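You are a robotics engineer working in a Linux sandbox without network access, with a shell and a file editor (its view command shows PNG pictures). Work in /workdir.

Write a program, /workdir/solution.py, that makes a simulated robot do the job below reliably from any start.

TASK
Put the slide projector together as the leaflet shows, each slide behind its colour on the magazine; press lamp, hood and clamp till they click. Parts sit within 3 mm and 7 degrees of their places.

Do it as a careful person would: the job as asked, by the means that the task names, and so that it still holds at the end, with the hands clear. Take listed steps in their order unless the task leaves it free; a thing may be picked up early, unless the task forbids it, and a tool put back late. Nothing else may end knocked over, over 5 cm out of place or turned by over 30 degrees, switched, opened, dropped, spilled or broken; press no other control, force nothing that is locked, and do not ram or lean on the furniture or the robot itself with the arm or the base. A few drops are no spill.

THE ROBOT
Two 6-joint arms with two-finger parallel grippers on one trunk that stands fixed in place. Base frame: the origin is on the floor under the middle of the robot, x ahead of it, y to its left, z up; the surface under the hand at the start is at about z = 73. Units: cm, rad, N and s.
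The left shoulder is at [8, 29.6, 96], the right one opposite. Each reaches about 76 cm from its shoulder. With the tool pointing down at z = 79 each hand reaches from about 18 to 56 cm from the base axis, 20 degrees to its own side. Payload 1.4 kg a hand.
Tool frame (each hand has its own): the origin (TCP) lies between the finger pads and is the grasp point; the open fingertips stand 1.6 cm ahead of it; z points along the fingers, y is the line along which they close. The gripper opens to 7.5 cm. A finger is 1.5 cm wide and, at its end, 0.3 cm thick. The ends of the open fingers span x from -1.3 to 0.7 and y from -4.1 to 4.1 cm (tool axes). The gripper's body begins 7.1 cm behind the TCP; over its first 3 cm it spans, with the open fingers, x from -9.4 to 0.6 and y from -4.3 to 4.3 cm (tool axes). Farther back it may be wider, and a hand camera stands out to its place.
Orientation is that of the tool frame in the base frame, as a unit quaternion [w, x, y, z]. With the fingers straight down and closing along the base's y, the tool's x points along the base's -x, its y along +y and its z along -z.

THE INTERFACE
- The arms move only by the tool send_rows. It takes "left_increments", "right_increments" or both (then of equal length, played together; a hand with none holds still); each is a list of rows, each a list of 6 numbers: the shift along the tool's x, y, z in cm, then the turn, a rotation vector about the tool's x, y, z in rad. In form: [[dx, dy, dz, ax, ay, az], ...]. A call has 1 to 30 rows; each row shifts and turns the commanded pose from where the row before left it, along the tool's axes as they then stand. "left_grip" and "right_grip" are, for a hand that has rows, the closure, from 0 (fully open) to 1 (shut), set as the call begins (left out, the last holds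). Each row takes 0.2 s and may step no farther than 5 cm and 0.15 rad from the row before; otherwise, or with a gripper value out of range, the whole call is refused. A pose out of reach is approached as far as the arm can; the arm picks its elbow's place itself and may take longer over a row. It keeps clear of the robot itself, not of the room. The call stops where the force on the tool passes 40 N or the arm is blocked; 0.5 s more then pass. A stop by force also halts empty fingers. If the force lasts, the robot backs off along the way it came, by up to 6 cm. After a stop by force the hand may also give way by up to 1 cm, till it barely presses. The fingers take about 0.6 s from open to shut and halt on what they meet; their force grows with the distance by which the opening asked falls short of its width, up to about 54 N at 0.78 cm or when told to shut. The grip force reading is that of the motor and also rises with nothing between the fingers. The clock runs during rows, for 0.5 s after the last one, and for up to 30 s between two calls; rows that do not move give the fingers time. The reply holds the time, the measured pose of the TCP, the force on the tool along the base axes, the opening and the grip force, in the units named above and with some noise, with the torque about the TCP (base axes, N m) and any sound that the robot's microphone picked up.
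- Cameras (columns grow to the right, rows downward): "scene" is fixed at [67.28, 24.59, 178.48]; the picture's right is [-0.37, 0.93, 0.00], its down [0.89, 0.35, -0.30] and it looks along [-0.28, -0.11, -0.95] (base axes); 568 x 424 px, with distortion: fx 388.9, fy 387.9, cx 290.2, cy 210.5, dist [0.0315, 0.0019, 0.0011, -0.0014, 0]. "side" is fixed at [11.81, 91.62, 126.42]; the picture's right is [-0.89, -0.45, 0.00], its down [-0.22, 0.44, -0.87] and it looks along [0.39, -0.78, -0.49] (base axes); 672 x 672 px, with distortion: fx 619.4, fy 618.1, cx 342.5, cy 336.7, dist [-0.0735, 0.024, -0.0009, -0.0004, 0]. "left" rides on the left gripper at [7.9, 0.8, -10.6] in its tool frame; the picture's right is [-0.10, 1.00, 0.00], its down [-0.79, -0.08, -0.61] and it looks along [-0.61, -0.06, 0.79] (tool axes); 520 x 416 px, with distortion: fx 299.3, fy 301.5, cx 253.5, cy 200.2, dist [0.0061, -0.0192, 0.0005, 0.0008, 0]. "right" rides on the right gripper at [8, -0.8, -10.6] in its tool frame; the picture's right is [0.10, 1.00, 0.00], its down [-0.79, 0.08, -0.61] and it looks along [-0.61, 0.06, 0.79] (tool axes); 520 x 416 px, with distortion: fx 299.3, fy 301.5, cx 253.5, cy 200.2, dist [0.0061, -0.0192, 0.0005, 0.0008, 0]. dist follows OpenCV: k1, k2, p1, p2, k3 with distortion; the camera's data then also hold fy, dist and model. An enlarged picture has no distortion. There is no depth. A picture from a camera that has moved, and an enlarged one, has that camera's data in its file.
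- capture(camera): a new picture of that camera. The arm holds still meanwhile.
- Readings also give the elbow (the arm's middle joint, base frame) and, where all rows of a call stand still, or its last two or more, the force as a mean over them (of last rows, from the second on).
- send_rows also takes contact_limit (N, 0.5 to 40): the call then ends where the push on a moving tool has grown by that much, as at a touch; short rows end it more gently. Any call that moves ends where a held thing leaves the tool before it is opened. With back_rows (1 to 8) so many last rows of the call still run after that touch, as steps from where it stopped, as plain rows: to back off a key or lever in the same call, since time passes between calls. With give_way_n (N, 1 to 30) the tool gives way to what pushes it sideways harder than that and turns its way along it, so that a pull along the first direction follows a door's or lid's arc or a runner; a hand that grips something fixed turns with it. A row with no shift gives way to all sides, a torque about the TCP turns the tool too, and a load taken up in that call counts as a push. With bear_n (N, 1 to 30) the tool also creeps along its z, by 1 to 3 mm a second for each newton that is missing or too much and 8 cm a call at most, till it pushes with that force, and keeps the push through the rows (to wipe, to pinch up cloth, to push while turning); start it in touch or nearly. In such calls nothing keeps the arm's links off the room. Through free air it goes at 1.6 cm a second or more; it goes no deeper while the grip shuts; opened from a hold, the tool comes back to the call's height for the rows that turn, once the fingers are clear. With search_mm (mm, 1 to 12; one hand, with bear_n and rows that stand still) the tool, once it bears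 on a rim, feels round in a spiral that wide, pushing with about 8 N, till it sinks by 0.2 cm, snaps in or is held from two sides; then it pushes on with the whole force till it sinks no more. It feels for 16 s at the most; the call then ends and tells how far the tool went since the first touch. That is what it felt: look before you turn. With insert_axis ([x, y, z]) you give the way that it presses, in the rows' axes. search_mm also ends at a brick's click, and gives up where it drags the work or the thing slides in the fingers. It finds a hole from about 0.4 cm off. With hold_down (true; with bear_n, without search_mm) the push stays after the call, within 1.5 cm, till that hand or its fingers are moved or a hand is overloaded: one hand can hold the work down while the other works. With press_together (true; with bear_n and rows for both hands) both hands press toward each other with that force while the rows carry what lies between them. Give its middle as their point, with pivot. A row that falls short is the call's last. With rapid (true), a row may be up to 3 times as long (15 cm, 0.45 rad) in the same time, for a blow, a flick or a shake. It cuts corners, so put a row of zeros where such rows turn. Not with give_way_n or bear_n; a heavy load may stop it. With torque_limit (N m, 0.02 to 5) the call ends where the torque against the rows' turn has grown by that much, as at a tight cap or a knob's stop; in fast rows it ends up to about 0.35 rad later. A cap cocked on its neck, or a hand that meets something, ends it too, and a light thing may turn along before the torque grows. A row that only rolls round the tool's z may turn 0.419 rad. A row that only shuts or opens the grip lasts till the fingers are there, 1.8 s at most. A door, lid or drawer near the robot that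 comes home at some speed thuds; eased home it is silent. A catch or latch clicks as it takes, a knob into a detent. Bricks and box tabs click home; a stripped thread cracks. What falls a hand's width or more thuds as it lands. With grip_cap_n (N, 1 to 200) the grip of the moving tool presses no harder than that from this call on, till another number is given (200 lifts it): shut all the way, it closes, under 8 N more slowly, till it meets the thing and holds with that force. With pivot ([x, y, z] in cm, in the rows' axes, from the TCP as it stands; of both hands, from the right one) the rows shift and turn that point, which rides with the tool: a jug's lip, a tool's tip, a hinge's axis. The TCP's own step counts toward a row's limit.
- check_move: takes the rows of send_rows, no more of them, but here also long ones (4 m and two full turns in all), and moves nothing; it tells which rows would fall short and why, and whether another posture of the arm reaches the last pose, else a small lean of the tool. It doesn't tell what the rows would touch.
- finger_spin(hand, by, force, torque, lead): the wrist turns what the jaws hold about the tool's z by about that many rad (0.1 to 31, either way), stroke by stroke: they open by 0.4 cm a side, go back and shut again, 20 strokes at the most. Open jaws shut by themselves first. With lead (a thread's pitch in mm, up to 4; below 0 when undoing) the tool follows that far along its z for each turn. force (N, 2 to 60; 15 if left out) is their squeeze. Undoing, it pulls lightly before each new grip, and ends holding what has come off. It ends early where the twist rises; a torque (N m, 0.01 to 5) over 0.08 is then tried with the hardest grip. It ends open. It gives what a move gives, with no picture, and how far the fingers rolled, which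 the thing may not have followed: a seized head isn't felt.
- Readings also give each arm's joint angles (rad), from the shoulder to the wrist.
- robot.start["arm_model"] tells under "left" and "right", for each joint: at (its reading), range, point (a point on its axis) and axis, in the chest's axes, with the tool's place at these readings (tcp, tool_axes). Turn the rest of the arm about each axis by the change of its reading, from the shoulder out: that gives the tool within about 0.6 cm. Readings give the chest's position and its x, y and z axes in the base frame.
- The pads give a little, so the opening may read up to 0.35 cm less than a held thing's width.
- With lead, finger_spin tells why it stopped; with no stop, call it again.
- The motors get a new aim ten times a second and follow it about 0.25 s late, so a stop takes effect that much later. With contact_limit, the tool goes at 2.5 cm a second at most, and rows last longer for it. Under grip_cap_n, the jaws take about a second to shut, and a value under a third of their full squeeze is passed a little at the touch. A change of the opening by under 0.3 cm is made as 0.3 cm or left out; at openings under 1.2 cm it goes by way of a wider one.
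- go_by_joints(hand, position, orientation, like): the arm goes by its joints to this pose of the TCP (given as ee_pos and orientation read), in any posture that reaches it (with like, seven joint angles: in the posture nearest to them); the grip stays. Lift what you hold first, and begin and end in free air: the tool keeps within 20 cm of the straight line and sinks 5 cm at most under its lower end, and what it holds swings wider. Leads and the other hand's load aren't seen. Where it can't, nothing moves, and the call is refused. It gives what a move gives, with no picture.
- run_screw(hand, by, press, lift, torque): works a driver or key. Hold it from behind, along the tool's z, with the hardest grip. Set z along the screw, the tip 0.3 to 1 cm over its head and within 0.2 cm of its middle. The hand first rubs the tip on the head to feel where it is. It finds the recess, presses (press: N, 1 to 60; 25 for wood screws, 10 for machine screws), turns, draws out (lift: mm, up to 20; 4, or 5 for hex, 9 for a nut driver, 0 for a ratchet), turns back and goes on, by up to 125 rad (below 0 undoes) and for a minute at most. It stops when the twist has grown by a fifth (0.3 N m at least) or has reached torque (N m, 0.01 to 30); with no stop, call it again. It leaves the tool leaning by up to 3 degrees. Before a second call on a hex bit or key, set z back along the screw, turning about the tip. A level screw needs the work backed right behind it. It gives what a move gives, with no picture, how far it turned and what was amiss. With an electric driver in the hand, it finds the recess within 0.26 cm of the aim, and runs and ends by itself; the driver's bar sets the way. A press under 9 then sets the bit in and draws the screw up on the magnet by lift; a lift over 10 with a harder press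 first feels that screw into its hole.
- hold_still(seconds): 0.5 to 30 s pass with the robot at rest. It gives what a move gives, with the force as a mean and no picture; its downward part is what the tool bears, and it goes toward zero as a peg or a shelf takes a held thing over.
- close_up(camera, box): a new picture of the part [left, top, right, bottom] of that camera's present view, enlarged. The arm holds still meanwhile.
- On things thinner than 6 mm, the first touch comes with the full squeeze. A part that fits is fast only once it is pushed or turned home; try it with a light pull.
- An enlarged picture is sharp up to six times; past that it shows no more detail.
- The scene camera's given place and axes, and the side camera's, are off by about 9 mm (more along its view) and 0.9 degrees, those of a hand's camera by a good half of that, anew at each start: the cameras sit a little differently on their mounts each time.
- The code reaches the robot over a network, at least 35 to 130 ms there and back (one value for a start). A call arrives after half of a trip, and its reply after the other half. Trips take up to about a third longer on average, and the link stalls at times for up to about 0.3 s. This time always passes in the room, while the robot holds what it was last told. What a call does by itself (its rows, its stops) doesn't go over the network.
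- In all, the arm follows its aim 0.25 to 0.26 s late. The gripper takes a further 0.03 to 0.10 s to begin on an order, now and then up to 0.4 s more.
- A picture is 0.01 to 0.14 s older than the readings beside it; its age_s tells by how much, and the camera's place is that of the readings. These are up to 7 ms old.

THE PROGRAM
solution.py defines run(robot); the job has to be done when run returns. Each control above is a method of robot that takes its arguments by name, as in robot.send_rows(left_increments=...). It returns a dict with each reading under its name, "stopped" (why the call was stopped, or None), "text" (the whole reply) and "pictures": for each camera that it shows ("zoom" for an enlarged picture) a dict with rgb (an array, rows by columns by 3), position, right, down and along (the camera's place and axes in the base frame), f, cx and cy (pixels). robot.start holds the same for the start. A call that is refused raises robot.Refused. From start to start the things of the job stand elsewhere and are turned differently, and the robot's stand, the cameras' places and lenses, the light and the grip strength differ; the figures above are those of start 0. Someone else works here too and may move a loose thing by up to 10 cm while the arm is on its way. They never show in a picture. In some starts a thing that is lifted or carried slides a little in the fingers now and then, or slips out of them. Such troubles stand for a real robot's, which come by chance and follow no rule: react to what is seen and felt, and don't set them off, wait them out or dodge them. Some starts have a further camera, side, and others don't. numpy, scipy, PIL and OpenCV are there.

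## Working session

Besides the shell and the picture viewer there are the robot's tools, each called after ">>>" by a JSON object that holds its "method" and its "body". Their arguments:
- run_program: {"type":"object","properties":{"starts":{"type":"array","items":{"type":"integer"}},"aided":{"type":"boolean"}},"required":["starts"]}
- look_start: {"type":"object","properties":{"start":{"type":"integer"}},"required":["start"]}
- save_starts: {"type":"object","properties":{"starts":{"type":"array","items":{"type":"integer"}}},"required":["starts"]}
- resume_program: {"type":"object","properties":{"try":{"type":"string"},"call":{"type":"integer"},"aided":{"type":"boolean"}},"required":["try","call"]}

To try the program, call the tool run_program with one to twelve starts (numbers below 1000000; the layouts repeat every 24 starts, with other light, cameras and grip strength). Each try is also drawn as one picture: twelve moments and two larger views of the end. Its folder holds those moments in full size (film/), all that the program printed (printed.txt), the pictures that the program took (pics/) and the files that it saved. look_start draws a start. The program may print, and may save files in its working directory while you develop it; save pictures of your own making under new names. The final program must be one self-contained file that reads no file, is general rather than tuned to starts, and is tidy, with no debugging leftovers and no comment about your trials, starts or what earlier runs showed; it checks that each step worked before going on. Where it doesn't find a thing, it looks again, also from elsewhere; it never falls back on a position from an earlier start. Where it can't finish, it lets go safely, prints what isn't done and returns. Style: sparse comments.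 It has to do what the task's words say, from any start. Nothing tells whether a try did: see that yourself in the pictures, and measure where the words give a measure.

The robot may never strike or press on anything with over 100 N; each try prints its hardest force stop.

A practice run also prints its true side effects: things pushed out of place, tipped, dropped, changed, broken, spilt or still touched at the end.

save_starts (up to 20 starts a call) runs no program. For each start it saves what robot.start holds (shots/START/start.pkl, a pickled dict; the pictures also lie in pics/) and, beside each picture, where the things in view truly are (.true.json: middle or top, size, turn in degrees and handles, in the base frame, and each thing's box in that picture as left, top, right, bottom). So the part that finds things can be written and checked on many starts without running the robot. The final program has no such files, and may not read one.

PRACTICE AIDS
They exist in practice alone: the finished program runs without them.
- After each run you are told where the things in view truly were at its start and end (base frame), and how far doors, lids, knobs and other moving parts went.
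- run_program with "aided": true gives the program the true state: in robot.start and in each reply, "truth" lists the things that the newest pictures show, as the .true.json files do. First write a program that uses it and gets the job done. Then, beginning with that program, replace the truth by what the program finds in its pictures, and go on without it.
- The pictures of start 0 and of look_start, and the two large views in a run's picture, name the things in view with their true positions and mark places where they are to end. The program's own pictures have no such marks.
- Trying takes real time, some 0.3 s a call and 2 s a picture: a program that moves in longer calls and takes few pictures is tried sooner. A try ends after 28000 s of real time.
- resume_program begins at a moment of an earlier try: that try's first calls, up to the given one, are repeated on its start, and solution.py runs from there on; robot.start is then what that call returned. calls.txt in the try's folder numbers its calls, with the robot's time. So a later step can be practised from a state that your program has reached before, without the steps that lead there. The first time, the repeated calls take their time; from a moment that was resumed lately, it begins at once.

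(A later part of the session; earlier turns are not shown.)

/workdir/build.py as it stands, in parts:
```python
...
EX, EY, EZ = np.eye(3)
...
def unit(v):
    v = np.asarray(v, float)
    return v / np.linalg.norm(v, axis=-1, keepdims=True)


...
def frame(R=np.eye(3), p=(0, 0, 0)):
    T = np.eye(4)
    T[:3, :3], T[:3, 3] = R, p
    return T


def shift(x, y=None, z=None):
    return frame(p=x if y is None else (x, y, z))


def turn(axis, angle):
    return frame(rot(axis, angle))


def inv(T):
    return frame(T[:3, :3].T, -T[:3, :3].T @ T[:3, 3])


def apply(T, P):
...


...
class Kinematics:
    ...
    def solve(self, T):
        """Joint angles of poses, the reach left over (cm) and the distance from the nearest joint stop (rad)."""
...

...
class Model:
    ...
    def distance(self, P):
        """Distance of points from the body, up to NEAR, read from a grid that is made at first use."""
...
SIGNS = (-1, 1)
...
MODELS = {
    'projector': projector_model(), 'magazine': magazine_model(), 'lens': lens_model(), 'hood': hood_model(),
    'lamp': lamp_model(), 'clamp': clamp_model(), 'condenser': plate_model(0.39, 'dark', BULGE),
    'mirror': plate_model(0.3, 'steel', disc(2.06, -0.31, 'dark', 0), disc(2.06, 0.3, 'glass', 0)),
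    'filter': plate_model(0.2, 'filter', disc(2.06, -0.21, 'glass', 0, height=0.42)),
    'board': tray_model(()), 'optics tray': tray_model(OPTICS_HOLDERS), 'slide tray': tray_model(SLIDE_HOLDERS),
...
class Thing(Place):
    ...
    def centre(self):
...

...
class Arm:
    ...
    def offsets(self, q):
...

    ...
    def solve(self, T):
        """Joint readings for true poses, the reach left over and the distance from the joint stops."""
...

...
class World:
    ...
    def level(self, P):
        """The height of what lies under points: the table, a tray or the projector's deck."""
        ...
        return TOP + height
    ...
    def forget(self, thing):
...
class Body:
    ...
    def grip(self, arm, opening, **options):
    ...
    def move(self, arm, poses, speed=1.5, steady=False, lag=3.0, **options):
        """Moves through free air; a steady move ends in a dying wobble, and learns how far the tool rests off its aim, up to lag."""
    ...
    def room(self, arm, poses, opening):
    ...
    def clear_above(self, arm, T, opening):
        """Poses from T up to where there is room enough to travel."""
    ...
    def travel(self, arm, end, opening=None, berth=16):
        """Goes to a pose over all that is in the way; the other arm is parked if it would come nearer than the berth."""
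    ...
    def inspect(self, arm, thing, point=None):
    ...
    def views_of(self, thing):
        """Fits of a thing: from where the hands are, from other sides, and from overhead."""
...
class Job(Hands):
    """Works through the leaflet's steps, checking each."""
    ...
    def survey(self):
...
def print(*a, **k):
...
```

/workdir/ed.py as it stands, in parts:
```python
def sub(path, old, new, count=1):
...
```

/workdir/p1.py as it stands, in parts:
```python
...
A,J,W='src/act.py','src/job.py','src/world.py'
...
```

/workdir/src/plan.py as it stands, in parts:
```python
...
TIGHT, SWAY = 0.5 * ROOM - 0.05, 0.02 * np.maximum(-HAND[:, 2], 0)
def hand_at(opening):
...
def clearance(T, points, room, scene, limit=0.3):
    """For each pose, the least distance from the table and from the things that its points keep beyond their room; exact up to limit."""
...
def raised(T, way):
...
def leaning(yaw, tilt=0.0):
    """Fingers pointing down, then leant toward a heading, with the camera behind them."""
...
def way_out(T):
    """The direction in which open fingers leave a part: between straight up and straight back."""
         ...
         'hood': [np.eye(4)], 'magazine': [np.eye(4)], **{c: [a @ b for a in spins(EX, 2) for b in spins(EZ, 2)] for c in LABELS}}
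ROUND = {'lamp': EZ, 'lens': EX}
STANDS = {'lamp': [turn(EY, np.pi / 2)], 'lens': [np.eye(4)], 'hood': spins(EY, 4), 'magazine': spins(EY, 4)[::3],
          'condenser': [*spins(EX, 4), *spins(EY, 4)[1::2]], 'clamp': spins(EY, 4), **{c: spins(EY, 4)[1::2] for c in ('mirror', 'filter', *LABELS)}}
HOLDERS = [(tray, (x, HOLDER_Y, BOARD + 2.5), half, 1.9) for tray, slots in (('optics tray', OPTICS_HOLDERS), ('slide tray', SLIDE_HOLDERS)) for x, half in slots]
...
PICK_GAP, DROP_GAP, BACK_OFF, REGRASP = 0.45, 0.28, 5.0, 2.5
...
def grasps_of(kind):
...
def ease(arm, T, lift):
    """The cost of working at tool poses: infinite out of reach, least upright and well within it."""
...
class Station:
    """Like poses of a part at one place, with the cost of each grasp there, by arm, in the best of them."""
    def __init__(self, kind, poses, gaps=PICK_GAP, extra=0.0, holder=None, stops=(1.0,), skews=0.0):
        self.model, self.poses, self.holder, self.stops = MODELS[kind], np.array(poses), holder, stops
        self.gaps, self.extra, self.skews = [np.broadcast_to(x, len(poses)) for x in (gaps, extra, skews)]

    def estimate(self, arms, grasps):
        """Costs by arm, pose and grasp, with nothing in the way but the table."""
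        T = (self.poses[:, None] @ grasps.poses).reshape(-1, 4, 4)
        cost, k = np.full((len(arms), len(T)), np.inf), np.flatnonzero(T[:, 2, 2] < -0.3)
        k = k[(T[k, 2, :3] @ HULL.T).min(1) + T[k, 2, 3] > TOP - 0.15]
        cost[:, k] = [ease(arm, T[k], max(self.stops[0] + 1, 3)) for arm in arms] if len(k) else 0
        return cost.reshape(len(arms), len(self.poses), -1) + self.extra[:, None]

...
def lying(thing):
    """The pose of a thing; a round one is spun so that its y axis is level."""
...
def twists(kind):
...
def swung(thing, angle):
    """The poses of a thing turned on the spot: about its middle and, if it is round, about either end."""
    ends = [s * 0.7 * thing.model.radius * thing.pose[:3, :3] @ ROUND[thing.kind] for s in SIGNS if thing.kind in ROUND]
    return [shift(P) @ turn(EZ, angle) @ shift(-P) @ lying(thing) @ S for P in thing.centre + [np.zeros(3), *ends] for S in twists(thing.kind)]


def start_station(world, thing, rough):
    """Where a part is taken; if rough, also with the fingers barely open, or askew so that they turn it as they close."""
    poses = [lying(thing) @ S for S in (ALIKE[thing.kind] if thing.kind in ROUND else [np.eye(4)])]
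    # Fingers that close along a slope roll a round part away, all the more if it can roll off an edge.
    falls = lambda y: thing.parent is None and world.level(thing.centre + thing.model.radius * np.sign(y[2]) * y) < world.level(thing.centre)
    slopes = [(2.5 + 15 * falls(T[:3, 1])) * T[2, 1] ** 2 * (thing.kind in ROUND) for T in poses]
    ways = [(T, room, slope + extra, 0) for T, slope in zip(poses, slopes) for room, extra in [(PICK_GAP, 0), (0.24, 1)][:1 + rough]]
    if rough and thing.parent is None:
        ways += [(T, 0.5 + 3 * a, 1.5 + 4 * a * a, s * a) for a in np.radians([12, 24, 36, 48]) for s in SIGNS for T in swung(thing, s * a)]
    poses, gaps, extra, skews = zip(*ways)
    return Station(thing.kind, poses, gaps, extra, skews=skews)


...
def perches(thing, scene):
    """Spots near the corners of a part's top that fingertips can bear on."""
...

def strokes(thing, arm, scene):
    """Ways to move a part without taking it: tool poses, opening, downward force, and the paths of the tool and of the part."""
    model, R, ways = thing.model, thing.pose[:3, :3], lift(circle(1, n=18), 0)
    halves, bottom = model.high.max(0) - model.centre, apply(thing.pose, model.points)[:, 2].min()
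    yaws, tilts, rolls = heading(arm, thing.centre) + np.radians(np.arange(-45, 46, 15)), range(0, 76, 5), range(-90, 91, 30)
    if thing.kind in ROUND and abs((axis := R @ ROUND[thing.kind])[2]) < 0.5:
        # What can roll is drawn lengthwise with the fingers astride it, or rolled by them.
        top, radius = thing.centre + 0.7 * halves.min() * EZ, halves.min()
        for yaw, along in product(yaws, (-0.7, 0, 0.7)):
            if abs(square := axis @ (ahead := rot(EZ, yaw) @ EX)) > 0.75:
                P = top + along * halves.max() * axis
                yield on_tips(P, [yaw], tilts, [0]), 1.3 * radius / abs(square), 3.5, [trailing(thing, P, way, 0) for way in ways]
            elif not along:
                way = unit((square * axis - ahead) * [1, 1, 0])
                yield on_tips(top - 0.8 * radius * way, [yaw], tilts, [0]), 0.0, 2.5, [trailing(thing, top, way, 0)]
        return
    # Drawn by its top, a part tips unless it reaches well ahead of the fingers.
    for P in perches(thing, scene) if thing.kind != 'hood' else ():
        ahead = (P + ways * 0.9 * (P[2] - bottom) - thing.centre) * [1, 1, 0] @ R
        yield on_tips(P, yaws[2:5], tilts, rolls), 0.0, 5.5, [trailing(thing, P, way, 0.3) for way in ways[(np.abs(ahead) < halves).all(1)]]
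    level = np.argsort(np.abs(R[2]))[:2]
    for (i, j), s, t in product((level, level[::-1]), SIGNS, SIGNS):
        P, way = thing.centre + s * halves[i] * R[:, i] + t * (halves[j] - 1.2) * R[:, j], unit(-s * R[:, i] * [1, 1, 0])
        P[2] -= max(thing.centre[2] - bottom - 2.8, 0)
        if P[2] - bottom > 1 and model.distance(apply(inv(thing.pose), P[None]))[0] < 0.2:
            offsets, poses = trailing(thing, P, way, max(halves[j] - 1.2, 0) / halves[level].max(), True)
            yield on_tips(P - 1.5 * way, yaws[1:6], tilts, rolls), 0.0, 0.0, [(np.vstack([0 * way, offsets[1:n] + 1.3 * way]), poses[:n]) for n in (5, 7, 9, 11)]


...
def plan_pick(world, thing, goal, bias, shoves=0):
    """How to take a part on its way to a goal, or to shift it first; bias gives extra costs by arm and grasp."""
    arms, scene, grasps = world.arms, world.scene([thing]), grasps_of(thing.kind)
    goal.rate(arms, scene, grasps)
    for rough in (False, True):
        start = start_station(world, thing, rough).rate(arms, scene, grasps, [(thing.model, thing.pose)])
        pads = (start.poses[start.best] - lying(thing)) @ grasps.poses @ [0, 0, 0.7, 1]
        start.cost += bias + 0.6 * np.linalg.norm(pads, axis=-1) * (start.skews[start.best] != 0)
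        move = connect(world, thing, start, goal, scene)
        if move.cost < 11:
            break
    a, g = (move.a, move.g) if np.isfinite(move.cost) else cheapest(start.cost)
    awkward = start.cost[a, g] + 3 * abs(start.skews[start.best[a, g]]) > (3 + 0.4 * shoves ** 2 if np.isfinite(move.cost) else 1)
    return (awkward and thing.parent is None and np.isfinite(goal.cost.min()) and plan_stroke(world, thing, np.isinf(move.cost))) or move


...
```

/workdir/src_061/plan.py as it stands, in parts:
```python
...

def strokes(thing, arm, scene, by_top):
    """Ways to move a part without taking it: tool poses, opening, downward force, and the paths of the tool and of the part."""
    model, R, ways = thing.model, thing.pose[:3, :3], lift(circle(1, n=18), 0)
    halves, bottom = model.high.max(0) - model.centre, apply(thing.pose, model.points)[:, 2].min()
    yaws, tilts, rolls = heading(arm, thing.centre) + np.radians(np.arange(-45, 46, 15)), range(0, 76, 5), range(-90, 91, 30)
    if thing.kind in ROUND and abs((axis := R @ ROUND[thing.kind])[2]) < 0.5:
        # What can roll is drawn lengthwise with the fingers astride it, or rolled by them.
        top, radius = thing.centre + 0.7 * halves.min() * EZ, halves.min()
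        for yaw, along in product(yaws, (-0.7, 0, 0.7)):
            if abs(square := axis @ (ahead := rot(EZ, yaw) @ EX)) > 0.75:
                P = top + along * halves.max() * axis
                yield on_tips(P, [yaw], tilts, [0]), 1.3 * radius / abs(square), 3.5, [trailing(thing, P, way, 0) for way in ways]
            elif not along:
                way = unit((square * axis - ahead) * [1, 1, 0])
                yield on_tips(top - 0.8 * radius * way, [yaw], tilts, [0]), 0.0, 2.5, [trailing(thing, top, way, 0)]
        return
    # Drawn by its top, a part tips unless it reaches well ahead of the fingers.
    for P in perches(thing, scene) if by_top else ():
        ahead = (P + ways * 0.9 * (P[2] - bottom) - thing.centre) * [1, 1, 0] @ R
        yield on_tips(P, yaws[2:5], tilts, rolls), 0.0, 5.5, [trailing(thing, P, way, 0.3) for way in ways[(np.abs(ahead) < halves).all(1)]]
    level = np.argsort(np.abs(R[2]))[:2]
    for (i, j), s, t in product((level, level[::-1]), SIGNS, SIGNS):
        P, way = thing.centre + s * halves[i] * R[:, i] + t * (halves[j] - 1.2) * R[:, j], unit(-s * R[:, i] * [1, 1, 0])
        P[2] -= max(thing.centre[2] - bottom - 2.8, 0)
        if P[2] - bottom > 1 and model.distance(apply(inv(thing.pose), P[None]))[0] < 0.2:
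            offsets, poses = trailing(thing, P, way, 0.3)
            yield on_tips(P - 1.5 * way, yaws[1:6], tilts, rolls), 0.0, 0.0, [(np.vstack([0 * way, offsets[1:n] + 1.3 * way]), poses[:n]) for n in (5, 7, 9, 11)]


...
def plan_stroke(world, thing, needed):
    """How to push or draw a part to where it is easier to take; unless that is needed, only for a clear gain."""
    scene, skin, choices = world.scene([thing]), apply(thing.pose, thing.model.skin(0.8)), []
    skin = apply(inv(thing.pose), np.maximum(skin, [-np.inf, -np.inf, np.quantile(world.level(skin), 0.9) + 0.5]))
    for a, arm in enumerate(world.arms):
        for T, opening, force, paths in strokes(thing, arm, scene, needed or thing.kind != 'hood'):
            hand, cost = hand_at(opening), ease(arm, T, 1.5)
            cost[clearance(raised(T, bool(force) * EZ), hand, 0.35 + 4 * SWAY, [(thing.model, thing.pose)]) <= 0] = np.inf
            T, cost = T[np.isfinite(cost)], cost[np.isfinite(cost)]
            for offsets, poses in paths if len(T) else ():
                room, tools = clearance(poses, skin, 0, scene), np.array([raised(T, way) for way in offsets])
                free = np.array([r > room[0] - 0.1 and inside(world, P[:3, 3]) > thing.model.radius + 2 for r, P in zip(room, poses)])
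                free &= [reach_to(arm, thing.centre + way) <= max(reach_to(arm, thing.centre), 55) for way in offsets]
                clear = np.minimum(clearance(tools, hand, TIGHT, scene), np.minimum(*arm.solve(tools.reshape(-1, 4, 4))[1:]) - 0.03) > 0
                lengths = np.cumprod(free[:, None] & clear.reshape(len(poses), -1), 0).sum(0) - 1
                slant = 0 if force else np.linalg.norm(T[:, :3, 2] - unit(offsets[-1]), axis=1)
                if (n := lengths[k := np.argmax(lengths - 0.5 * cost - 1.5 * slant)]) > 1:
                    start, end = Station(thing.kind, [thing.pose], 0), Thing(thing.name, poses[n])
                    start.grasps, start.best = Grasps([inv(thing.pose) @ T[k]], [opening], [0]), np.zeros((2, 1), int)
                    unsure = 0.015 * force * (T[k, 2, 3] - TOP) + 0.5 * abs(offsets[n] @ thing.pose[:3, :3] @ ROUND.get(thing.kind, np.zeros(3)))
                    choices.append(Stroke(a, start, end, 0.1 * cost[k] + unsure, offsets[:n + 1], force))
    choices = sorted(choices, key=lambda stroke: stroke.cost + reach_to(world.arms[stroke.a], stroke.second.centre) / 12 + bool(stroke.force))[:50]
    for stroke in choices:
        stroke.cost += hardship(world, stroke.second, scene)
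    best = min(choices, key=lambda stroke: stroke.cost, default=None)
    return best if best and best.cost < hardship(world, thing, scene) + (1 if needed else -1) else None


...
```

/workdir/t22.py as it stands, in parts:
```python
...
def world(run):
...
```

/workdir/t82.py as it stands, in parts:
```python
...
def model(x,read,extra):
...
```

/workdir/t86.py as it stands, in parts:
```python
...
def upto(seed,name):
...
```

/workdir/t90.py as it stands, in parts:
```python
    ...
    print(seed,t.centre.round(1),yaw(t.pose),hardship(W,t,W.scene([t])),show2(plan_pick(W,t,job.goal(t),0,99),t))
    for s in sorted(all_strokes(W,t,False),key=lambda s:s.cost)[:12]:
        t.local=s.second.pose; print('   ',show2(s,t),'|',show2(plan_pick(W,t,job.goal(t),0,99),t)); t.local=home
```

```bash
cd /workdir && export OMP_NUM_THREADS=1 OPENBLAS_NUM_THREADS=1 && cat v/t88a.txt | grep -v "at \[ *-\?[78]\.[0-9 ]" | head -20; cat > t91.py <<'E'
from t89 import *
for seed in map(int,sys.argv[1:]):
    job=upto(seed,'hood'); world=W=job.world; thing=t=W['hood']; arm=W.arms[0]
    scene, skin = world.scene([thing]), apply(thing.pose, thing.model.skin(0.8))
    skin = apply(inv(thing.pose), np.maximum(skin, [-np.inf, -np.inf, np.quantile(world.level(skin), 0.9) + 0.5]))
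    for T, opening, force, paths in strokes(thing, arm, scene):
        hand, cost = hand_at(opening), ease(arm, T, 1.5); n0=np.isfinite(cost).sum()
        cost[clearance(T, hand, 0.35 + 4 * SWAY, [(thing.model, thing.pose)]) <= 0] = np.inf
        ok=np.isfinite(cost); offsets,poses=paths[-1]
        print(seed,apply(inv(t.pose),apply(T[0],[0,0,1.5])).round(1),offsets[-1].round(1),n0,ok.sum(),end=' ')
        if ok.any():
            T=T[ok]; room, tools = clearance(poses, skin, 0, scene), np.array([raised(T, way) for way in offsets])
            print('room',room.round(1),'clear',(clearance(tools, hand, TIGHT, scene)>0).reshape(len(poses),-1).sum(1),(np.minimum(*arm.solve(tools.reshape(-1, 4, 4))[1:]) > 0.03).reshape(len(poses),-1).sum(1),end='')
        print()
E
python t91.py 18 23 16
```

```text
18 [-8.  -2.6  2.7] [-3.  10.9  0. ] 183 16 room [0.3 0.3 0.3 0.3 0.3 0.3 0.3 0.3 0.3 0.3 0.3] clear [14 15 16 16 16 15 16 16 16 16 16] [16 16 16 16 16 16 16 16 16 16 16]
18 [-8.   2.4  2.7] [-2.  11.1  0. ] 284 77 room [0.3 0.3 0.3 0.3 0.3 0.3 0.3 0.3 0.3 0.3 0.3] clear [69 68 71 74 72 71 72 73 72 74 75] [77 77 77 77 77 77 77 77 77 77 77]
18 [ 8.2 -2.6  2.7] [  2.  -11.1   0. ] 176 15 room [0.3 0.3 0.3 0.3 0.3 0.3 0.3 0.3 0.3 0.3 0.3] clear [15 15 15 15 15 15 15 15 15 15 15] [15 15 15 15 15 15 15 15 15 15 15]
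18 [8.2 2.4 2.7] [  3.  -10.9   0. ] 273 73 room [0.3 0.3 0.3 0.3 0.3 0.3 0.3 0.3 0.3 0.3 0.3] clear [72 73 71 71 71 71 72 71 71 71 71] [73 73 73 73 73 73 73 73 73 73 73]
18 [-5.3 -5.3  2.7] [-11.1   0.2   0. ] 120 0 
18 [ 5.5 -5.3  2.7] [-9.9 -5.   0. ] 115 0 
18 [-5.3  5.1  2.7] [9.9 5.  0. ] 341 225 room [0.3 0.3 0.3 0.3 0.3 0.3 0.3 0.3 0.3 0.3 0.3] clear [206 213 216 217 219 219 222 225 225 225 225] [225 210 202 192 181 168 149 132 110  93  74]
18 [5.5 5.1 2.7] [11.1 -0.2  0. ] 336 227 room [0.3 0.3 0.3 0.3 0.3 0.3 0.3 0.3 0.3 0.3 0.3] clear [214 226 224 224 225 227 227 227 227 227 227] [227 212 201 193 178 170 146 134 110  95  75]
23 [-8.  -2.6  2.7] [-1.1 11.2  0. ] 306 58 room [0.3 0.3 0.3 0.3 0.3 0.3 0.3 0.3 0.3 0.3 0.3] clear [58 57 57 58 57 55 56 57 56 55 55] [58 58 58 58 58 58 58 58 58 58 58]
23 [-8.   2.4  2.7] [-0.  11.3  0. ] 392 116 room [0.3 0.3 0.3 0.3 0.3 0.3 0.3 0.3 0.3 0.3 0.3] clear [113 114 111 110 108 108 108 110 109 109 111] [116 116 116 116 116 116 116 116 116 116 116]
23 [ 8.2 -2.6  2.7] [  0.  -11.3   0. ] 277 29 room [0.3 0.3 0.3 0.3 0.3 0.3 0.3 0.3 0.3 0.3 0.3] clear [29 29 29 29 29 28 28 28 28 29 28] [29 29 29 29 29 29 29 29 29 29 29]
23 [8.2 2.4 2.7] [  1.1 -11.2   0. ] 369 87 room [0.3 0.3 0.3 0.3 0.3 0.3 0.3 0.3 0.3 0.3 0.3] clear [85 84 82 84 86 86 86 85 84 83 83] [87 87 87 87 87 87 87 87 87 87 87]
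23 [-5.3 -5.3  2.8] [-10.9   2.1   0. ] 261 0 
23 [ 5.5 -5.3  2.8] [-10.6  -3.2   0. ] 240 0 
23 [-5.3  5.1  2.7] [10.6  3.2  0. ] 437 259 room [0.3 0.3 0.3 0.3 0.3 0.3 0.3 0.3 0.3 0.3 0.3] clear [256 248 247 252 254 251 254 253 255 256 259] [259 254 248 243 237 230 223 214 210 200 192]
23 [5.5 5.1 2.7] [10.9 -2.1  0. ] 422 242 room [0.3 0.3 0.3 0.3 0.3 0.3 0.3 0.3 0.3 0.3 0.3] clear [235 232 239 240 239 239 238 238 241 242 242] [242 236 230 225 217 214 206 199 189 183 175]
16 [-8.2 -2.1  2.2] [ -1.1 -11.2   0. ] 380 78 room [0.3 0.3 0.3 0.3 0.3 0.3 0.3 0.3 0.3 0.3 0.3] clear [78 78 78 78 77 77 77 77 77 77 77] [78 78 78 78 78 78 78 78 78 78 78]
16 [-8.2  2.9  2.2] [ -2.1 -11.1   0. ] 304 20 room [0.3 0.3 0.3 0.3 0.3 0.3 0.3 0.3 0.3 0.3 0.3] clear [20 20 20 20 20 20 20 20 20 20 20] [20 20 20 20 20 20 20 20 20 20 20]
16 [ 8.  -2.1  2.1] [ 2.1 11.1  0. ] 433 133 room [0.3 0.3 0.3 0.3 0.3 0.3 0.3 0.3 0.3 0.3 0.3] clear [126 128 128 130 131 131 130 130 132 132 132] [133 133 133 133 133 133 133 132 132 131 131]
16 [8.  2.9 2.1] [ 1.1 11.2  0. ] 344 60 room [0.3 0.3 0.3 0.3 0.3 0.3 0.3 0.3 0.3 0.3 0.3] clear [58 59 59 59 59 60 60 60 60 60 60] [60 60 60 60 60 60 60 60 60 60 60]
16 [-5.5 -4.8  1.9] [10.3 -4.2  0. ] 436 254 room [0.3 0.3 0.3 0.3 0.3 0.3 0.3 0.3 0.3 0.3 0.3] clear [252 254 254 254 254 254 254 254 254 254 254] [254 246 243 235 231 225 220 213 207 204 196]
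16 [ 5.3 -4.8  1.9] [11.   1.1  0. ] 468 270 room [0.3 0.3 0.3 0.3 0.3 0.3 0.3 0.3 0.3 0.3 0.3] clear [265 266 266 267 267 268 269 270 270 270 270] [270 266 261 256 250 246 240 234 228 221 216]
```

```bash
cd /workdir && export OMP_NUM_THREADS=1 OPENBLAS_NUM_THREADS=1 && sed -i 's/for s in sorted(all_strokes(W,t,False),key=lambda s:s.cost)\[:12\]:/for s in [s for s in sorted(all_strokes(W,t,False),key=lambda s:s.cost) if s.way[-1][0]>4]:/' t90.py; python t90.py hood 16 21 5 > v/t88a.txt & python t90.py hood 18 23 > v/t88b.txt; wait; cat v/t88a.txt v/t88b.txt
```

```text
16 [65.4 31.5 78. ] -98.0 7.933238675340202 L g=631 w=2.9 cost=8.24 skew=48 tilt=61 direct=True
    stroke L [ 7.  -1.9  0. ] F=0.0 cost=8.4 tilt=70 at [-5.5 -4.8  2. ] -> [68.8 29.2 78. ] -119.0 | L g=517 w=2.9 cost=8.38 skew=-24 tilt=60 direct=False
    stroke L [ 5.2 -1.1  0. ] F=0.0 cost=8.8 tilt=70 at [-5.5 -4.8  2. ] -> [67.8 30.1 78. ] -112.0 | L g=517 w=2.9 cost=8.50 skew=-24 tilt=60 direct=False
    stroke L [ 8.7 -2.9  0. ] F=0.0 cost=8.8 tilt=70 at [-5.5 -4.8  2. ] -> [69.7 28.1 78. ] -126.0 | L g=587 w=2.9 cost=8.36 skew=-24 tilt=52 direct=False
    stroke L [ 9.5 -3.5  0. ] F=0.0 cost=9.0 tilt=70 at [-5.5 -4.8  2. ] -> [70.2 27.6 78. ] -129.0 | L g=658 w=2.9 cost=8.27 skew=-12 tilt=60 direct=False
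    stroke L [ 5.3 -0.4  0. ] F=0.0 cost=10.9 tilt=70 at [ 5.  -4.8  2.2] -> [68.1 32.2 78. ] -84.0 | L g=630 w=2.9 cost=7.40 skew=36 tilt=69 direct=True
    stroke L [ 7.3 -0.1  0. ] F=0.0 cost=11.3 tilt=70 at [ 5.  -4.8  2.2] -> [69.3 32.8 78. ] -77.0 | L g=561 w=2.9 cost=6.62 skew=36 tilt=61 direct=True
    stroke L [8.2 0.1 0. ] F=0.0 cost=11.5 tilt=70 at [ 5.  -4.8  2.2] -> [69.9 33.2 78. ] -74.0 | L g=561 w=2.9 cost=6.46 skew=36 tilt=61 direct=True
    stroke L [8.2 0.1 0. ] F=0.0 cost=11.5 tilt=70 at [ 5.  -4.8  2.2] -> [69.9 33.2 78. ] -74.0 | L g=561 w=2.9 cost=6.46 skew=36 tilt=61 direct=True
21 [62.  28.5 78.4] -103.0 4.930456760932214 L g=128 w=2.9 cost=5.14 skew=36 tilt=45 direct=True
    stroke L [ 5.1 -1.5  0. ] F=0.0 cost=4.3 tilt=70 at [-5.5 -5.2  2.9] -> [64.2 26.9 78.4] -116.0 | L g=204 w=2.9 cost=8.01 skew=48 tilt=60 direct=True
    stroke L [ 6.8 -2.4  0. ] F=0.0 cost=4.4 tilt=70 at [-5.5 -5.2  2.9] -> [65.2 25.9 78.4] -123.0 | L g=586 w=2.9 cost=8.88 skew=-12 tilt=45 direct=False
    stroke L [ 8.5 -3.6  0. ] F=0.0 cost=4.8 tilt=70 at [-5.5 -5.2  2.9] -> [66.1 24.8 78.4] -130.0 | L g=656 w=2.9 cost=7.22 skew=0 tilt=45 direct=False
    stroke L [ 9.2 -4.2  0. ] F=0.0 cost=4.9 tilt=70 at [-5.5 -5.1  2.9] -> [66.4 24.2 78.4] -134.0 | L g=656 w=2.9 cost=6.99 skew=0 tilt=45 direct=False
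    stroke L [ 5.2 -0.8  0. ] F=0.0 cost=8.6 tilt=70 at [ 5.8 -5.   3.1] -> [64.7 29.  78.4] -89.0 | L g=492 w=2.9 cost=4.74 skew=36 tilt=45 direct=True
    stroke L [ 7.2 -0.7  0. ] F=0.0 cost=8.9 tilt=70 at [ 5.8 -5.   3.1] -> [66.  29.5 78.4] -82.0 | L g=491 w=2.9 cost=4.51 skew=24 tilt=52 direct=True
    stroke L [ 8.2 -0.5  0. ] F=0.0 cost=9.3 tilt=70 at [ 5.8 -5.   3.1] -> [66.7 29.8 78.4] -78.0 | L g=491 w=2.9 cost=4.35 skew=24 tilt=52 direct=True
    stroke L [ 8.2 -0.5  0. ] F=0.0 cost=9.3 tilt=70 at [ 5.8 -5.   3.1] -> [66.7 29.8 78.4] -78.0 | L g=491 w=2.9 cost=4.35 skew=24 tilt=52 direct=True
5 [76.2 38.5 77.7] -128.0 8.951710109992703 L g=589 w=2.9 cost=14.31 skew=-24 tilt=65 direct=False
    stroke L [ 6.8 -8.8  0. ] F=0.0 cost=6.6 tilt=70 at [-5.4 -5.   2.2] -> [78.4 32.  77.7] -163.0 | L g=232 w=2.9 cost=12.14 skew=0 tilt=65 direct=False
    stroke L [ 6.1 -6.9  0. ] F=0.0 cost=6.7 tilt=65 at [-5.4 -5.   2.2] -> [78.3 33.4 77.7] -156.0 | L g=232 w=2.9 cost=12.30 skew=0 tilt=65 direct=False
    stroke L [ 5.1 -5.2  0. ] F=0.0 cost=7.0 tilt=70 at [-5.1 -4.9  2.4] -> [78.  34.8 77.7] -149.0 | L g=232 w=2.9 cost=12.64 skew=0 tilt=65 direct=False
    stroke L [ 4.4 -3.   0. ] F=0.0 cost=13.9 tilt=65 at [ 5.2 -5.   2.2] -> [78.9 37.8 77.7] -114.0 | L g=659 w=2.9 cost=16.78 skew=-36 tilt=65 direct=False
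    stroke L [4.4 5.9 0. ] F=0.0 cost=14.2 tilt=65 at [7.8 2.3 2.5] -> [79.3 43.5 77.7] -124.0 | L g=659 w=2.9 cost=16.25 skew=-36 tilt=65 direct=False
    stroke L [4.6 5.6 0. ] F=0.0 cost=14.9 tilt=65 at [ 7.8 -2.7  2.5] -> [80.3 42.7 77.7] -132.0 | L g=659 w=2.9 cost=16.51 skew=-36 tilt=65 direct=False
    stroke L [4.6 5.6 0. ] F=0.0 cost=14.9 tilt=65 at [ 7.8 -2.7  2.5] -> [80.3 42.7 77.7] -132.0 | L g=659 w=2.9 cost=16.51 skew=-36 tilt=65 direct=False
    stroke L [4.6 5.6 0. ] F=0.0 cost=14.9 tilt=65 at [ 7.8 -2.7  2.5] -> [80.3 42.7 77.7] -132.0 | L g=659 w=2.9 cost=16.51 skew=-36 tilt=65 direct=False
    stroke L [4.9 6.7 0. ] F=0.0 cost=14.9 tilt=65 at [7.8 2.3 2.5] -> [79.7 44.4 77.7] -123.0 | L g=659 w=2.9 cost=16.59 skew=-36 tilt=65 direct=False
    stroke L [4.9 6.7 0. ] F=0.0 cost=14.9 tilt=65 at [7.8 2.3 2.5] -> [79.7 44.4 77.7] -123.0 | L g=659 w=2.9 cost=16.59 skew=-36 tilt=65 direct=False
    stroke L [ 6.2 -3.7  0. ] F=0.0 cost=17.2 tilt=70 at [ 5.2 -5.   2.2] -> [80.3 37.7 77.7] -107.0 | L g=0 w=2.9 cost=inf skew=0 tilt=11 direct=True
    stroke L [ 7.2 -4.   0. ] F=0.0 cost=18.5 tilt=70 at [ 5.2 -5.   2.2] -> [81.  37.7 77.7] -104.0 | L g=0 w=2.9 cost=inf skew=0 tilt=11 direct=True
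    stroke L [ 7.2 -4.   0. ] F=0.0 cost=18.5 tilt=70 at [ 5.2 -5.   2.2] -> [81.  37.7 77.7] -104.0 | L g=0 w=2.9 cost=inf skew=0 tilt=11 direct=True
18 [70.7 46.2 77.4] 103.0 11.365501686240457 L g=588 w=2.9 cost=11.72 skew=48 tilt=60 direct=False
    stroke L [5.2 0.8 0. ] F=0.0 cost=12.2 tilt=70 at [5.5 5.1 2.7] -> [73.5 45.7 77.4] 89.0 | L g=240 w=2.9 cost=11.64 skew=-36 tilt=60 direct=False
    stroke L [9.2 0.4 0. ] F=0.0 cost=12.7 tilt=70 at [5.5 5.1 2.7] -> [76.  44.6 77.4] 75.0 | L g=240 w=2.9 cost=11.38 skew=-36 tilt=60 direct=False
    stroke L [9.2 0.4 0. ] F=0.0 cost=12.7 tilt=70 at [5.5 5.1 2.7] -> [76.  44.6 77.4] 75.0 | L g=240 w=2.9 cost=11.38 skew=-36 tilt=60 direct=False
    stroke L [5.1 1.5 0. ] F=0.0 cost=12.8 tilt=70 at [-5.   5.1  3. ] -> [73.  47.8 77.4] 117.0 | L g=193 w=2.9 cost=11.20 skew=36 tilt=67 direct=False
    stroke L [7.2 0.7 0. ] F=0.0 cost=12.8 tilt=70 at [5.5 5.1 2.7] -> [74.8 45.2 77.4] 82.0 | L g=240 w=2.9 cost=11.45 skew=-36 tilt=60 direct=False
    stroke L [6.8 2.5 0. ] F=0.0 cost=13.3 tilt=70 at [-5.   5.1  3. ] -> [73.9 48.9 77.4] 124.0 | L g=193 w=2.9 cost=10.98 skew=36 tilt=67 direct=False
    stroke L [8.4 3.6 0. ] F=0.0 cost=13.8 tilt=70 at [-5.   5.2  3. ] -> [74.8 50.  77.4] 131.0 | L g=193 w=2.9 cost=10.88 skew=36 tilt=67 direct=False
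    stroke L [8.4 3.6 0. ] F=0.0 cost=13.8 tilt=70 at [-5.   5.2  3. ] -> [74.8 50.  77.4] 131.0 | L g=193 w=2.9 cost=10.88 skew=36 tilt=67 direct=False
23 [66.5 38.1 77.9] 93.0 8.24893652416236 L g=517 w=2.9 cost=6.05 skew=36 tilt=60 direct=True
    stroke L [ 7.2 -0.6  0. ] F=0.0 cost=9.0 tilt=70 at [5.5 5.1 2.8] -> [70.3 36.4 77.9] 72.0 | L g=165 w=2.9 cost=9.74 skew=-24 tilt=60 direct=False
    stroke L [ 5.3 -0.1  0. ] F=0.0 cost=9.2 tilt=70 at [5.5 5.1 2.8] -> [69.1 37.1 77.9] 79.0 | L g=165 w=2.9 cost=9.81 skew=-24 tilt=60 direct=False
    stroke L [ 9.1 -1.2  0. ] F=0.0 cost=9.3 tilt=70 at [5.5 5.1 2.8] -> [71.4 35.6 77.9] 65.0 | L g=491 w=2.9 cost=9.66 skew=-24 tilt=53 direct=False
    stroke L [ 9.1 -1.2  0. ] F=0.0 cost=9.3 tilt=70 at [5.5 5.1 2.8] -> [71.4 35.6 77.9] 65.0 | L g=491 w=2.9 cost=9.66 skew=-24 tilt=53 direct=False
    stroke L [5.3 0.6 0. ] F=0.0 cost=10.3 tilt=70 at [-5.   5.1  3. ] -> [69.  39.3 77.9] 107.0 | L g=517 w=2.9 cost=5.47 skew=36 tilt=60 direct=True
    stroke L [7.1 1.2 0. ] F=0.0 cost=10.5 tilt=70 at [-5.   5.1  3. ] -> [70.2 40.1 77.9] 114.0 | L g=517 w=2.9 cost=5.41 skew=36 tilt=60 direct=True
    stroke L [8.1 1.6 0. ] F=0.0 cost=10.8 tilt=70 at [-5.   5.1  3. ] -> [70.7 40.6 77.9] 117.0 | L g=517 w=2.9 cost=5.40 skew=36 tilt=60 direct=True
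    stroke L [8.1 1.6 0. ] F=0.0 cost=10.8 tilt=70 at [-5.   5.2  3. ] -> [70.7 40.6 77.9] 117.0 | L g=517 w=2.9 cost=5.40 skew=36 tilt=60 direct=True
```

```bash
cd /workdir; sed -n 85,87p src/models.py; sed -n 1,140p src/act.py
```

```text
    handle = rounded(-4.72, 2.86, -1.45, 1.45, 6.8, 8.56, 0.17, 0.17, 'dark', foot=False)
    return Model([*walls, *roof, handle, disc(1.89, 6.34, 'glass', 0, (0, 3.3), 0.27), *vents])



SIGHT = np.radians(29)
SAFE, CEILING = 1.4, TOP + 10.5
STICK = np.array([3.5, 6, -8, 4, 2.5, 2.5]) / 1000
PADS = (0, 0, 0.7)
STIFFNESS = np.array([80, 80, 80, 20, 10, 10]) * 100.0


class Trouble(Exception):
    """A step went otherwise than planned."""


class NoWay(Trouble):
    """An arm cannot get to a pose."""


class Misfit(Trouble):
    """A hand, or a part as it is held, does not get past something."""


class Shifted(Trouble):
    """A part has been seen elsewhere than the plan took it to be."""


class Missed(Trouble):
    """A view taken for another purpose does not show a thing where it should."""

    def __init__(self, thing):
        super().__init__(f'the {thing.name} is not where it was')
        self.thing = thing


class Lost(Missed):
    """A thing that was looked for is not there."""


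class Stuck(Exception):
    """The job cannot go on."""


def between(A, B, share):
    return frame(A[:3, :3] @ rot(rotvec(A[:3, :3].T @ B[:3, :3]), share), A[:3, 3] + share * (B[:3, 3] - A[:3, 3]))


def apart(A, B):
    d = difference(A, B)
    return np.linalg.norm(d[:3]), np.linalg.norm(d[3:])


def paced(poses, speed):
    """Evenly spaced poses along a chain, closer at both ends."""
    lengths = np.array([max(d, 28 * a) for d, a in map(apart, poses, poses[1:])]) + 1e-6
    marks, total = np.concatenate([[0], np.cumsum(lengths)]), lengths.sum()
    out, at = [], 0.0
    while at < total - 1e-9:
        at = min(at + min(speed, 0.8 + 0.5 * at, 0.5 + 0.4 * (total - at)), total)
        k = min(np.searchsorted(marks, at), len(lengths)) - 1
        out.append(between(poses[k], poses[k + 1], (at - marks[k]) / lengths[k]))
    return out


def shaken(arm, aims, sizes):
    """Aims with a slight wobble that keeps the joints from sticking."""
    phase = np.pi / 2 * (np.arange(len(aims))[:, None] + [0.5, 1.5, 1.5, 1.5, 0.5, 0.5])
    wobble = np.sign(np.sin(phase)) * STICK * np.reshape(sizes, (-1, 1))
    return [arm.kin.forward(q) for q in arm.kin.solve(np.array(aims))[0] + wobble]


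def bent(arm, reading, force, point=PADS):
    """Where a force on a point of the tool takes the soft joints."""
    q = arm.kin.solve(reading)[0]
    axes, points, _ = arm.axes(q + arm.error[:6])
    levers = apply(arm.kin.forward(q + arm.error[:6]), point) - points
    return arm.kin.forward(q + np.cross(axes, levers) @ (force @ arm.stand[:3, :3]) / STIFFNESS)


def pushing(arm, T, force, point=PADS):
    """The aim that makes a tool which is held at a pose push with a given force."""
    return bent(arm, arm.reading(T), force, point)


def aimed(arm, point, yaw, zenith, distance, pan):
    """A tool pose whose camera sees a point ahead of the fingers, off to one side if it is panned."""
    R = leaning(yaw + pan, zenith - SIGHT + abs(pan) / 4)
    return frame(R, point - R @ arm.mount[:3, 3] - distance * leaning(yaw, zenith)[:, 2])


def within_reach(arm, T):
    for _ in range(4):
        q, spare, _ = arm.solve(T)
        if spare < 0.5:
            T = raised(T, (0.55 - spare) * 1.2 * unit(arm.kin.base - apply(T, arm.kin.wrist)) * [1, 1, 0])
    return np.clip(arm.solve(T)[0], arm.kin.range[:, 0] + 0.03, arm.kin.range[:, 1] - 0.03)


def gap(A, B):
    return np.linalg.norm(A.reshape(-1, 1, 3) - B.reshape(-1, 3), axis=-1).min()


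class Body:
    """Moves the arms clear of all that is known, and looks through the cameras."""

    def __init__(self, robot):
        self.robot, self.world = robot, World(robot.start)
        self.arms, self.clicks, self.barred = self.world.arms, 0, []

    def call(self, name, **arguments):
        try:
            reply = getattr(self.robot, name)(**arguments)
        except self.robot.Refused as refusal:
            raise Trouble(f'a move was refused: {refusal}') from refusal
        for arm in self.arms:
            self.world.follow(arm, arm.take(reply))
        self.clicks += bool(re.search(r'heard:.*(snap|click)', reply['text']))
        return reply

    def send(self, arm, aims, opening=None, **options):
        """Commands poses, one a row, and keeps track of the last."""
        if opening is not None:
            options[arm.side + '_grip'] = float(np.clip(1 - opening / 7.5, 0, 1))
        for k in range(0, len(aims), 30):
            chain = [arm.aim, *aims[k:k + 30]]
            rows = [[*S[:3, 3].tolist(), *rotvec(S).tolist()] for S in (inv(A) @ B for A, B in zip(chain, chain[1:]))]
            reply = self.call('send_rows', **{arm.side + '_increments': rows}, **options)
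            arm.aim, stopped, short = chain[-1], reply['stopped'], 'out of reach' in reply['text']
            if stopped or short:
                arm.aim, arm.rests = arm.read, 0
            if (load := self.load(arm)) and opening is None and arm.opening < 0.6 * arm.width:
                self.world.forget(load)
                raise Trouble(f'the {load.name} slipped out of the fingers')
            if stopped:
                raise Trouble(f'the {arm.side} arm was stopped: {stopped}')
            if short:
                self.barred.append(aims[-1][:3, 3])
                raise NoWay(f'the {arm.side} arm fell short')

    def grip(self, arm, opening, **options):
        self.send(arm, [arm.aim] * 2, opening, **options)
```

```bash
cd /workdir && export OMP_NUM_THREADS=1 OPENBLAS_NUM_THREADS=1 && cp src/plan.py plan_turnpush.py && cp src_061/plan.py src/plan.py && cat > d5.py <<'E'
def trial(self, skew, tilt, tip):
    W = self.world; t = W['hood']; arm = self.arms[0]
    yaw = lambda T: np.arctan2(T[1, 0], T[0, 0])
    def pose():
        R = leaning(np.radians(skew), np.radians(tilt))
        return t.pose @ frame(R, np.array(tip) - R @ [0.05, 0, 1.55])
    for f in islice(self.views_of(t), 1): pass
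    T = pose(); print('hood', t.centre.round(1), np.degrees(yaw(t.pose)).round(), t.pose[:3, 2].round(2), 'spare', arm.solve(T)[1:], 'clear', clearance(T, hand_at(7.5), 0, [(t.model, t.pose)], 1), ease(arm, T[None], 3))
    way = self.clear_above(arm, raised(T, BACK_OFF * way_out(T)), 7.5)[::-1]
    self.travel(arm, way[0], 7.5)
    self.move(arm, [*way, raised(T, 2.8 * way_out(T))], steady=True)
    self.inspect(arm, t); T = pose()
    self.move(arm, [raised(T, 2.2 * way_out(T)), T], 0.4, steady=True, lag=0.6)
    self.move(arm, [T], steady=True, lag=0.6)
    print('off', (arm.pose - T)[:3, 3].round(2))
    self.grip(arm, 0, grip_cap_n=30); print('opening', arm.opening, (arm.pose - T)[:3, 3].round(2))
    for _ in range(3):
        if arm.opening > 3.0:
            self.grip(arm, min(arm.opening + 0.6, 7.5)); self.grip(arm, 0); print('opening', arm.opening, (arm.pose - T)[:3, 3].round(2))
    self.robot.capture(camera='left')
    self.grip(arm, 5); self.move(arm, [raised(T, 5 * way_out(T))])
    self.world.forget(t); self.survey(); t = W['hood']
    for f in islice(self.views_of(t), 1): pass
    print('hood', t.centre.round(1), np.degrees(yaw(t.pose)).round(), 'tip at', apply(inv(t.pose) @ T, [0.05, 0, 1.55]).round(1))
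def go(self):
    trial(self, -48, 60, (-1.8, -0.3, 7.65))
Job.finish = lambda self: None
E
python resume.py 061_start306 200 d5.py
```

```text
2877 solution.py
```

>>> {"method": "resume_program", "body": {"try": "061_start306", "call": 200}}

```text
start 306: the program ran to its end; ended at 472 s after 24 calls; force stops 0; side effects: none; picture: runs/062_start306/film.png
truly, at the start (base frame, cm): slide projector middle [54.3, 16.0, 77.8], turned -92.0 degrees; lamp mirror middle [45.3, 51.1, 76.3], turned -87.0 degrees; condenser middle [59.8, 40.7, 76.3], turned 156.0 degrees; heat filter middle [46.0, 36.1, 76.3], turned -87.0 degrees; condenser middle [55.2, 58.7, 73.7], turned -128.0 degrees; projection lens middle [67.2, -3.8, 76.0], turned 114.0 degrees; slide magazine middle [52.6, -11.9, 75.1], turned -96.0 degrees; green slide middle [42.7, -10.6, 76.3], turned -96.0 degrees; red slide middle [43.6, -1.7, 76.3], turned -96.0 degrees; white slide middle [41.8, -19.6, 76.3], turned -96.0 degrees; blue slide middle [42.4, -13.6, 76.3], turned -96.0 degrees; yellow slide middle [43.0, -7.6, 76.3], turned -96.0 degrees; purple slide middle [42.1, -16.6, 76.3], turned -96.0 degrees; orange slide middle [43.3, -4.6, 76.3], turned -96.0 degrees; projector lamp middle [52.1, 35.1, 74.9], turned -16.0 degrees; lamp hood middle [70.4, 46.1, 78.1], turned 103.0 degrees
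truly, at the end (base frame, cm): slide projector middle [45.1, 15.1, 77.8], turned -90.0 degrees; lamp mirror middle [49.1, 26.1, 79.3], turned -90.0 degrees; condenser middle [49.1, 20.1, 79.3], turned 90.0 degrees; heat filter middle [49.1, 17.9, 79.3], turned -91.0 degrees; condenser middle [49.0, 15.7, 79.3], turned 89.0 degrees; projection lens middle [67.2, -3.8, 76.0], turned 114.0 degrees; slide magazine middle [52.6, -11.9, 75.1], turned -96.0 degrees; green slide middle [42.7, -10.6, 76.3], turned -96.0 degrees; red slide middle [43.6, -1.7, 76.3], turned -96.0 degrees; white slide middle [41.8, -19.6, 76.3], turned -96.0 degrees; blue slide middle [42.4, -13.6, 76.3], turned -96.0 degrees; yellow slide middle [43.0, -7.6, 76.3], turned -96.0 degrees; purple slide middle [42.1, -16.6, 76.3], turned -96.0 degrees; orange slide middle [43.3, -4.6, 76.3], turned -96.0 degrees; projector lamp middle [49.1, 23.2, 79.0], turned -151.0 degrees; lamp hood middle [73.0, 47.6, 77.9], turned 57.0 degrees
hood [71.1 45.7 78.1] 102.0 [0. 0. 1.] spare (np.float64(0.8118865343042501), np.float64(0.5508317849724184)) clear [0.3] [1.61]
off [-0.05 -0.04 -0.11]
opening 3.07 [-0.24  0.07  0.04]
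opening 2.99 [-0.14  0.12  0.2 ]
found hood[73.9 47.4 77.6] missing []
hood [73.7 47.2 77.9] 57.0 tip at [-3.9  0.1  7.6]
Not done: hood, lens, clamp, magazine, red, orange, yellow, green, blue, purple, white
cpu 11 calls 24
```

```bash
cd /workdir && export OMP_NUM_THREADS=1 OPENBLAS_NUM_THREADS=1 && python - <<'E'
from lib import *
print(MODELS['lamp'].radius,MODELS['lamp'].centre,MODELS['lens'].radius,MODELS['lens'].centre)
from ed import sub
f='src/plan.py'
sub(f,"def strokes(thing, arm, scene, by_top):","def strokes(thing, arm, scene):")
sub(f,"for P in perches(thing, scene) if by_top else ():","for P in perches(thing, scene) if thing.kind != 'hood' else ():")
sub(f,"strokes(thing, arm, scene, needed or thing.kind != 'hood')","strokes(thing, arm, scene)")
sub(f,'''    """The poses of a thing turned on the spot: about its middle and, if it is round, about either end."""
    ends = [s * 0.7 * thing.model.radius * thing.pose[:3, :3] @ ROUND[thing.kind] for s in SIGNS if thing.kind in ROUND]
    return [shift(P) @ turn(EZ, angle) @ shift(-P) @ lying(thing) @ S for P in thing.centre + [np.zeros(3), *ends] for S in twists(thing.kind)]
''','''    """The poses of a thing turned on the spot, about its middle or about an end."""
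    pivots = apply(thing.pose, [thing.model.centre, *ENDS.get(thing.kind, ())])
    return [shift(P) @ turn(EZ, angle) @ shift(-P) @ lying(thing) @ S for P in pivots for S in twists(thing.kind)]


def askew(thing, poses, skews):
    """The cost, by pose and grasp, of turning a part with the closing fingers."""
    grasps, up = grasps_of(thing.kind).poses, thing.pose[2, :3]
    cost = 0.6 * np.linalg.norm((poses[:, None] - lying(thing)) @ grasps @ [0, 0, 0.7, 1], axis=-1)
    if thing.kind == 'hood':
        # A slanting finger rides up over the handle unless it lies deep against a corner.
        tips, sink = grasps[:, :3] @ [0, 0, 1.55, 1], grasps[:, :3, 2] @ -up
        ahead = grasps[:, :3, 2] + np.outer(sink, up)
        cornered = (thing.model.distance(tips - 1.7 * unit(ahead)) > 0) & (thing.model.distance(tips + 0.8 * up) < 0)
        cost += 6 * (np.outer(np.abs(np.sin(skews)), np.linalg.norm(ahead, axis=1)) > 1.1 * sink) * ~cornered
    return cost * (skews != 0)[:, None]
''')
sub(f,'''    poses, gaps, extra, skews = zip(*ways)
    return Station(thing.kind, poses, gaps, extra, skews=skews)
''','''    poses, gaps, extra, skews = map(np.array, zip(*ways))
    return Station(thing.kind, poses, gaps, extra[:, None] + askew(thing, poses, skews), skews=skews)
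''')
sub(f,'''        self.gaps, self.extra, self.skews = [np.broadcast_to(x, len(poses)) for x in (gaps, extra, skews)]
''','''        self.gaps, self.skews, self.extra = *[np.broadcast_to(x, len(poses)) for x in (gaps, skews)], np.c_[extra]
''')
sub(f,"-1) + self.extra[:, None]","-1) + self.extra")
sub(f,'''        pads = (start.poses[start.best] - lying(thing)) @ grasps.poses @ [0, 0, 0.7, 1]
        start.cost += bias + 0.6 * np.linalg.norm(pads, axis=-1) * (start.skews[start.best] != 0)
''','''        start.cost += bias
''')
sub(f,"ROUND = {'lamp': EZ, 'lens': EX}\n","ROUND = {'lamp': EZ, 'lens': EX}\nENDS = {'lamp': [(0, 0, 0.8), (0, 0, 5.2)], 'lens': [(-3.1, 0, 0), (3.1, 0, 0)], 'hood': [(-3.3, 0, 0), (1.45, 0, 0)]}\n")
E
grep -n "\.extra" src/*.py; grep -n "^def unit" -A3 src/*.py; python -c "
import numpy as np; print(np.c_[0.5].shape,np.c_[[1,2,3]].shape,np.c_[np.ones((3,4))].shape)"
python t89.py hood 0 1 4 5 12 > v/t88a.txt & python t89.py hood 16 18 21 22 23 > v/t88b.txt; wait; cat v/t88a.txt v/t88b.txt
```

```text
3.071742176680849 [0. 0. 3.] 4.419434352946087 [-0.  0.  0.]
src/plan.py:183:        self.gaps, self.skews, self.extra = *[np.broadcast_to(x, len(poses)) for x in (gaps, skews)], np.c_[extra]
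src/plan.py:191:        return cost.reshape(len(arms), len(self.poses), -1) + self.extra
src/kin.py:18:def unit(v):
src/kin.py-19-    v = np.asarray(v, float)
src/kin.py-20-    return v / np.linalg.norm(v, axis=-1, keepdims=True)
src/kin.py-21-
(1, 1) (3, 1) (3, 4)
0 hood [58.5 47.8 78.3] -93.0 1.8 L g=109 w=2.9 cost=1.39 skew=0 tilt=30 direct=True
1 hood [59.4 36.3 78. ] -87.0 4.6 L g=146 w=2.9 cost=3.00 skew=-24 tilt=22 direct=True
4 hood [65.3 35.2 78.1] 71.0 4.0 L g=203 w=2.9 cost=3.78 skew=0 tilt=68 direct=True
5 hood [76.2 38.5 77.7] -128.0 9.0 L g=658 w=2.9 cost=14.16 skew=-24 tilt=58 direct=False
12 hood [53.2 36.6 78.2] -84.0 0.2 L g=21 w=2.9 cost=0.26 skew=0 tilt=7 direct=True
16 hood [65.4 31.5 78. ] -98.0 7.9 L g=516 w=2.9 cost=9.00 skew=-36 tilt=52 direct=False
18 hood [70.7 46.2 77.4] 103.0 11.4 L g=9 w=2.9 cost=12.43 skew=-48 tilt=53 direct=False
21 hood [62.  28.5 78.4] -103.0 4.9 L g=633 w=2.9 cost=4.84 skew=36 tilt=45 direct=True
22 hood [74.3 30.9 77.8] 42.0 4.8 L g=8 w=2.9 cost=2.55 skew=0 tilt=60 direct=True
23 hood [66.5 38.1 77.9] 93.0 8.2 L g=303 w=2.9 cost=5.70 skew=36 tilt=60 direct=True
```

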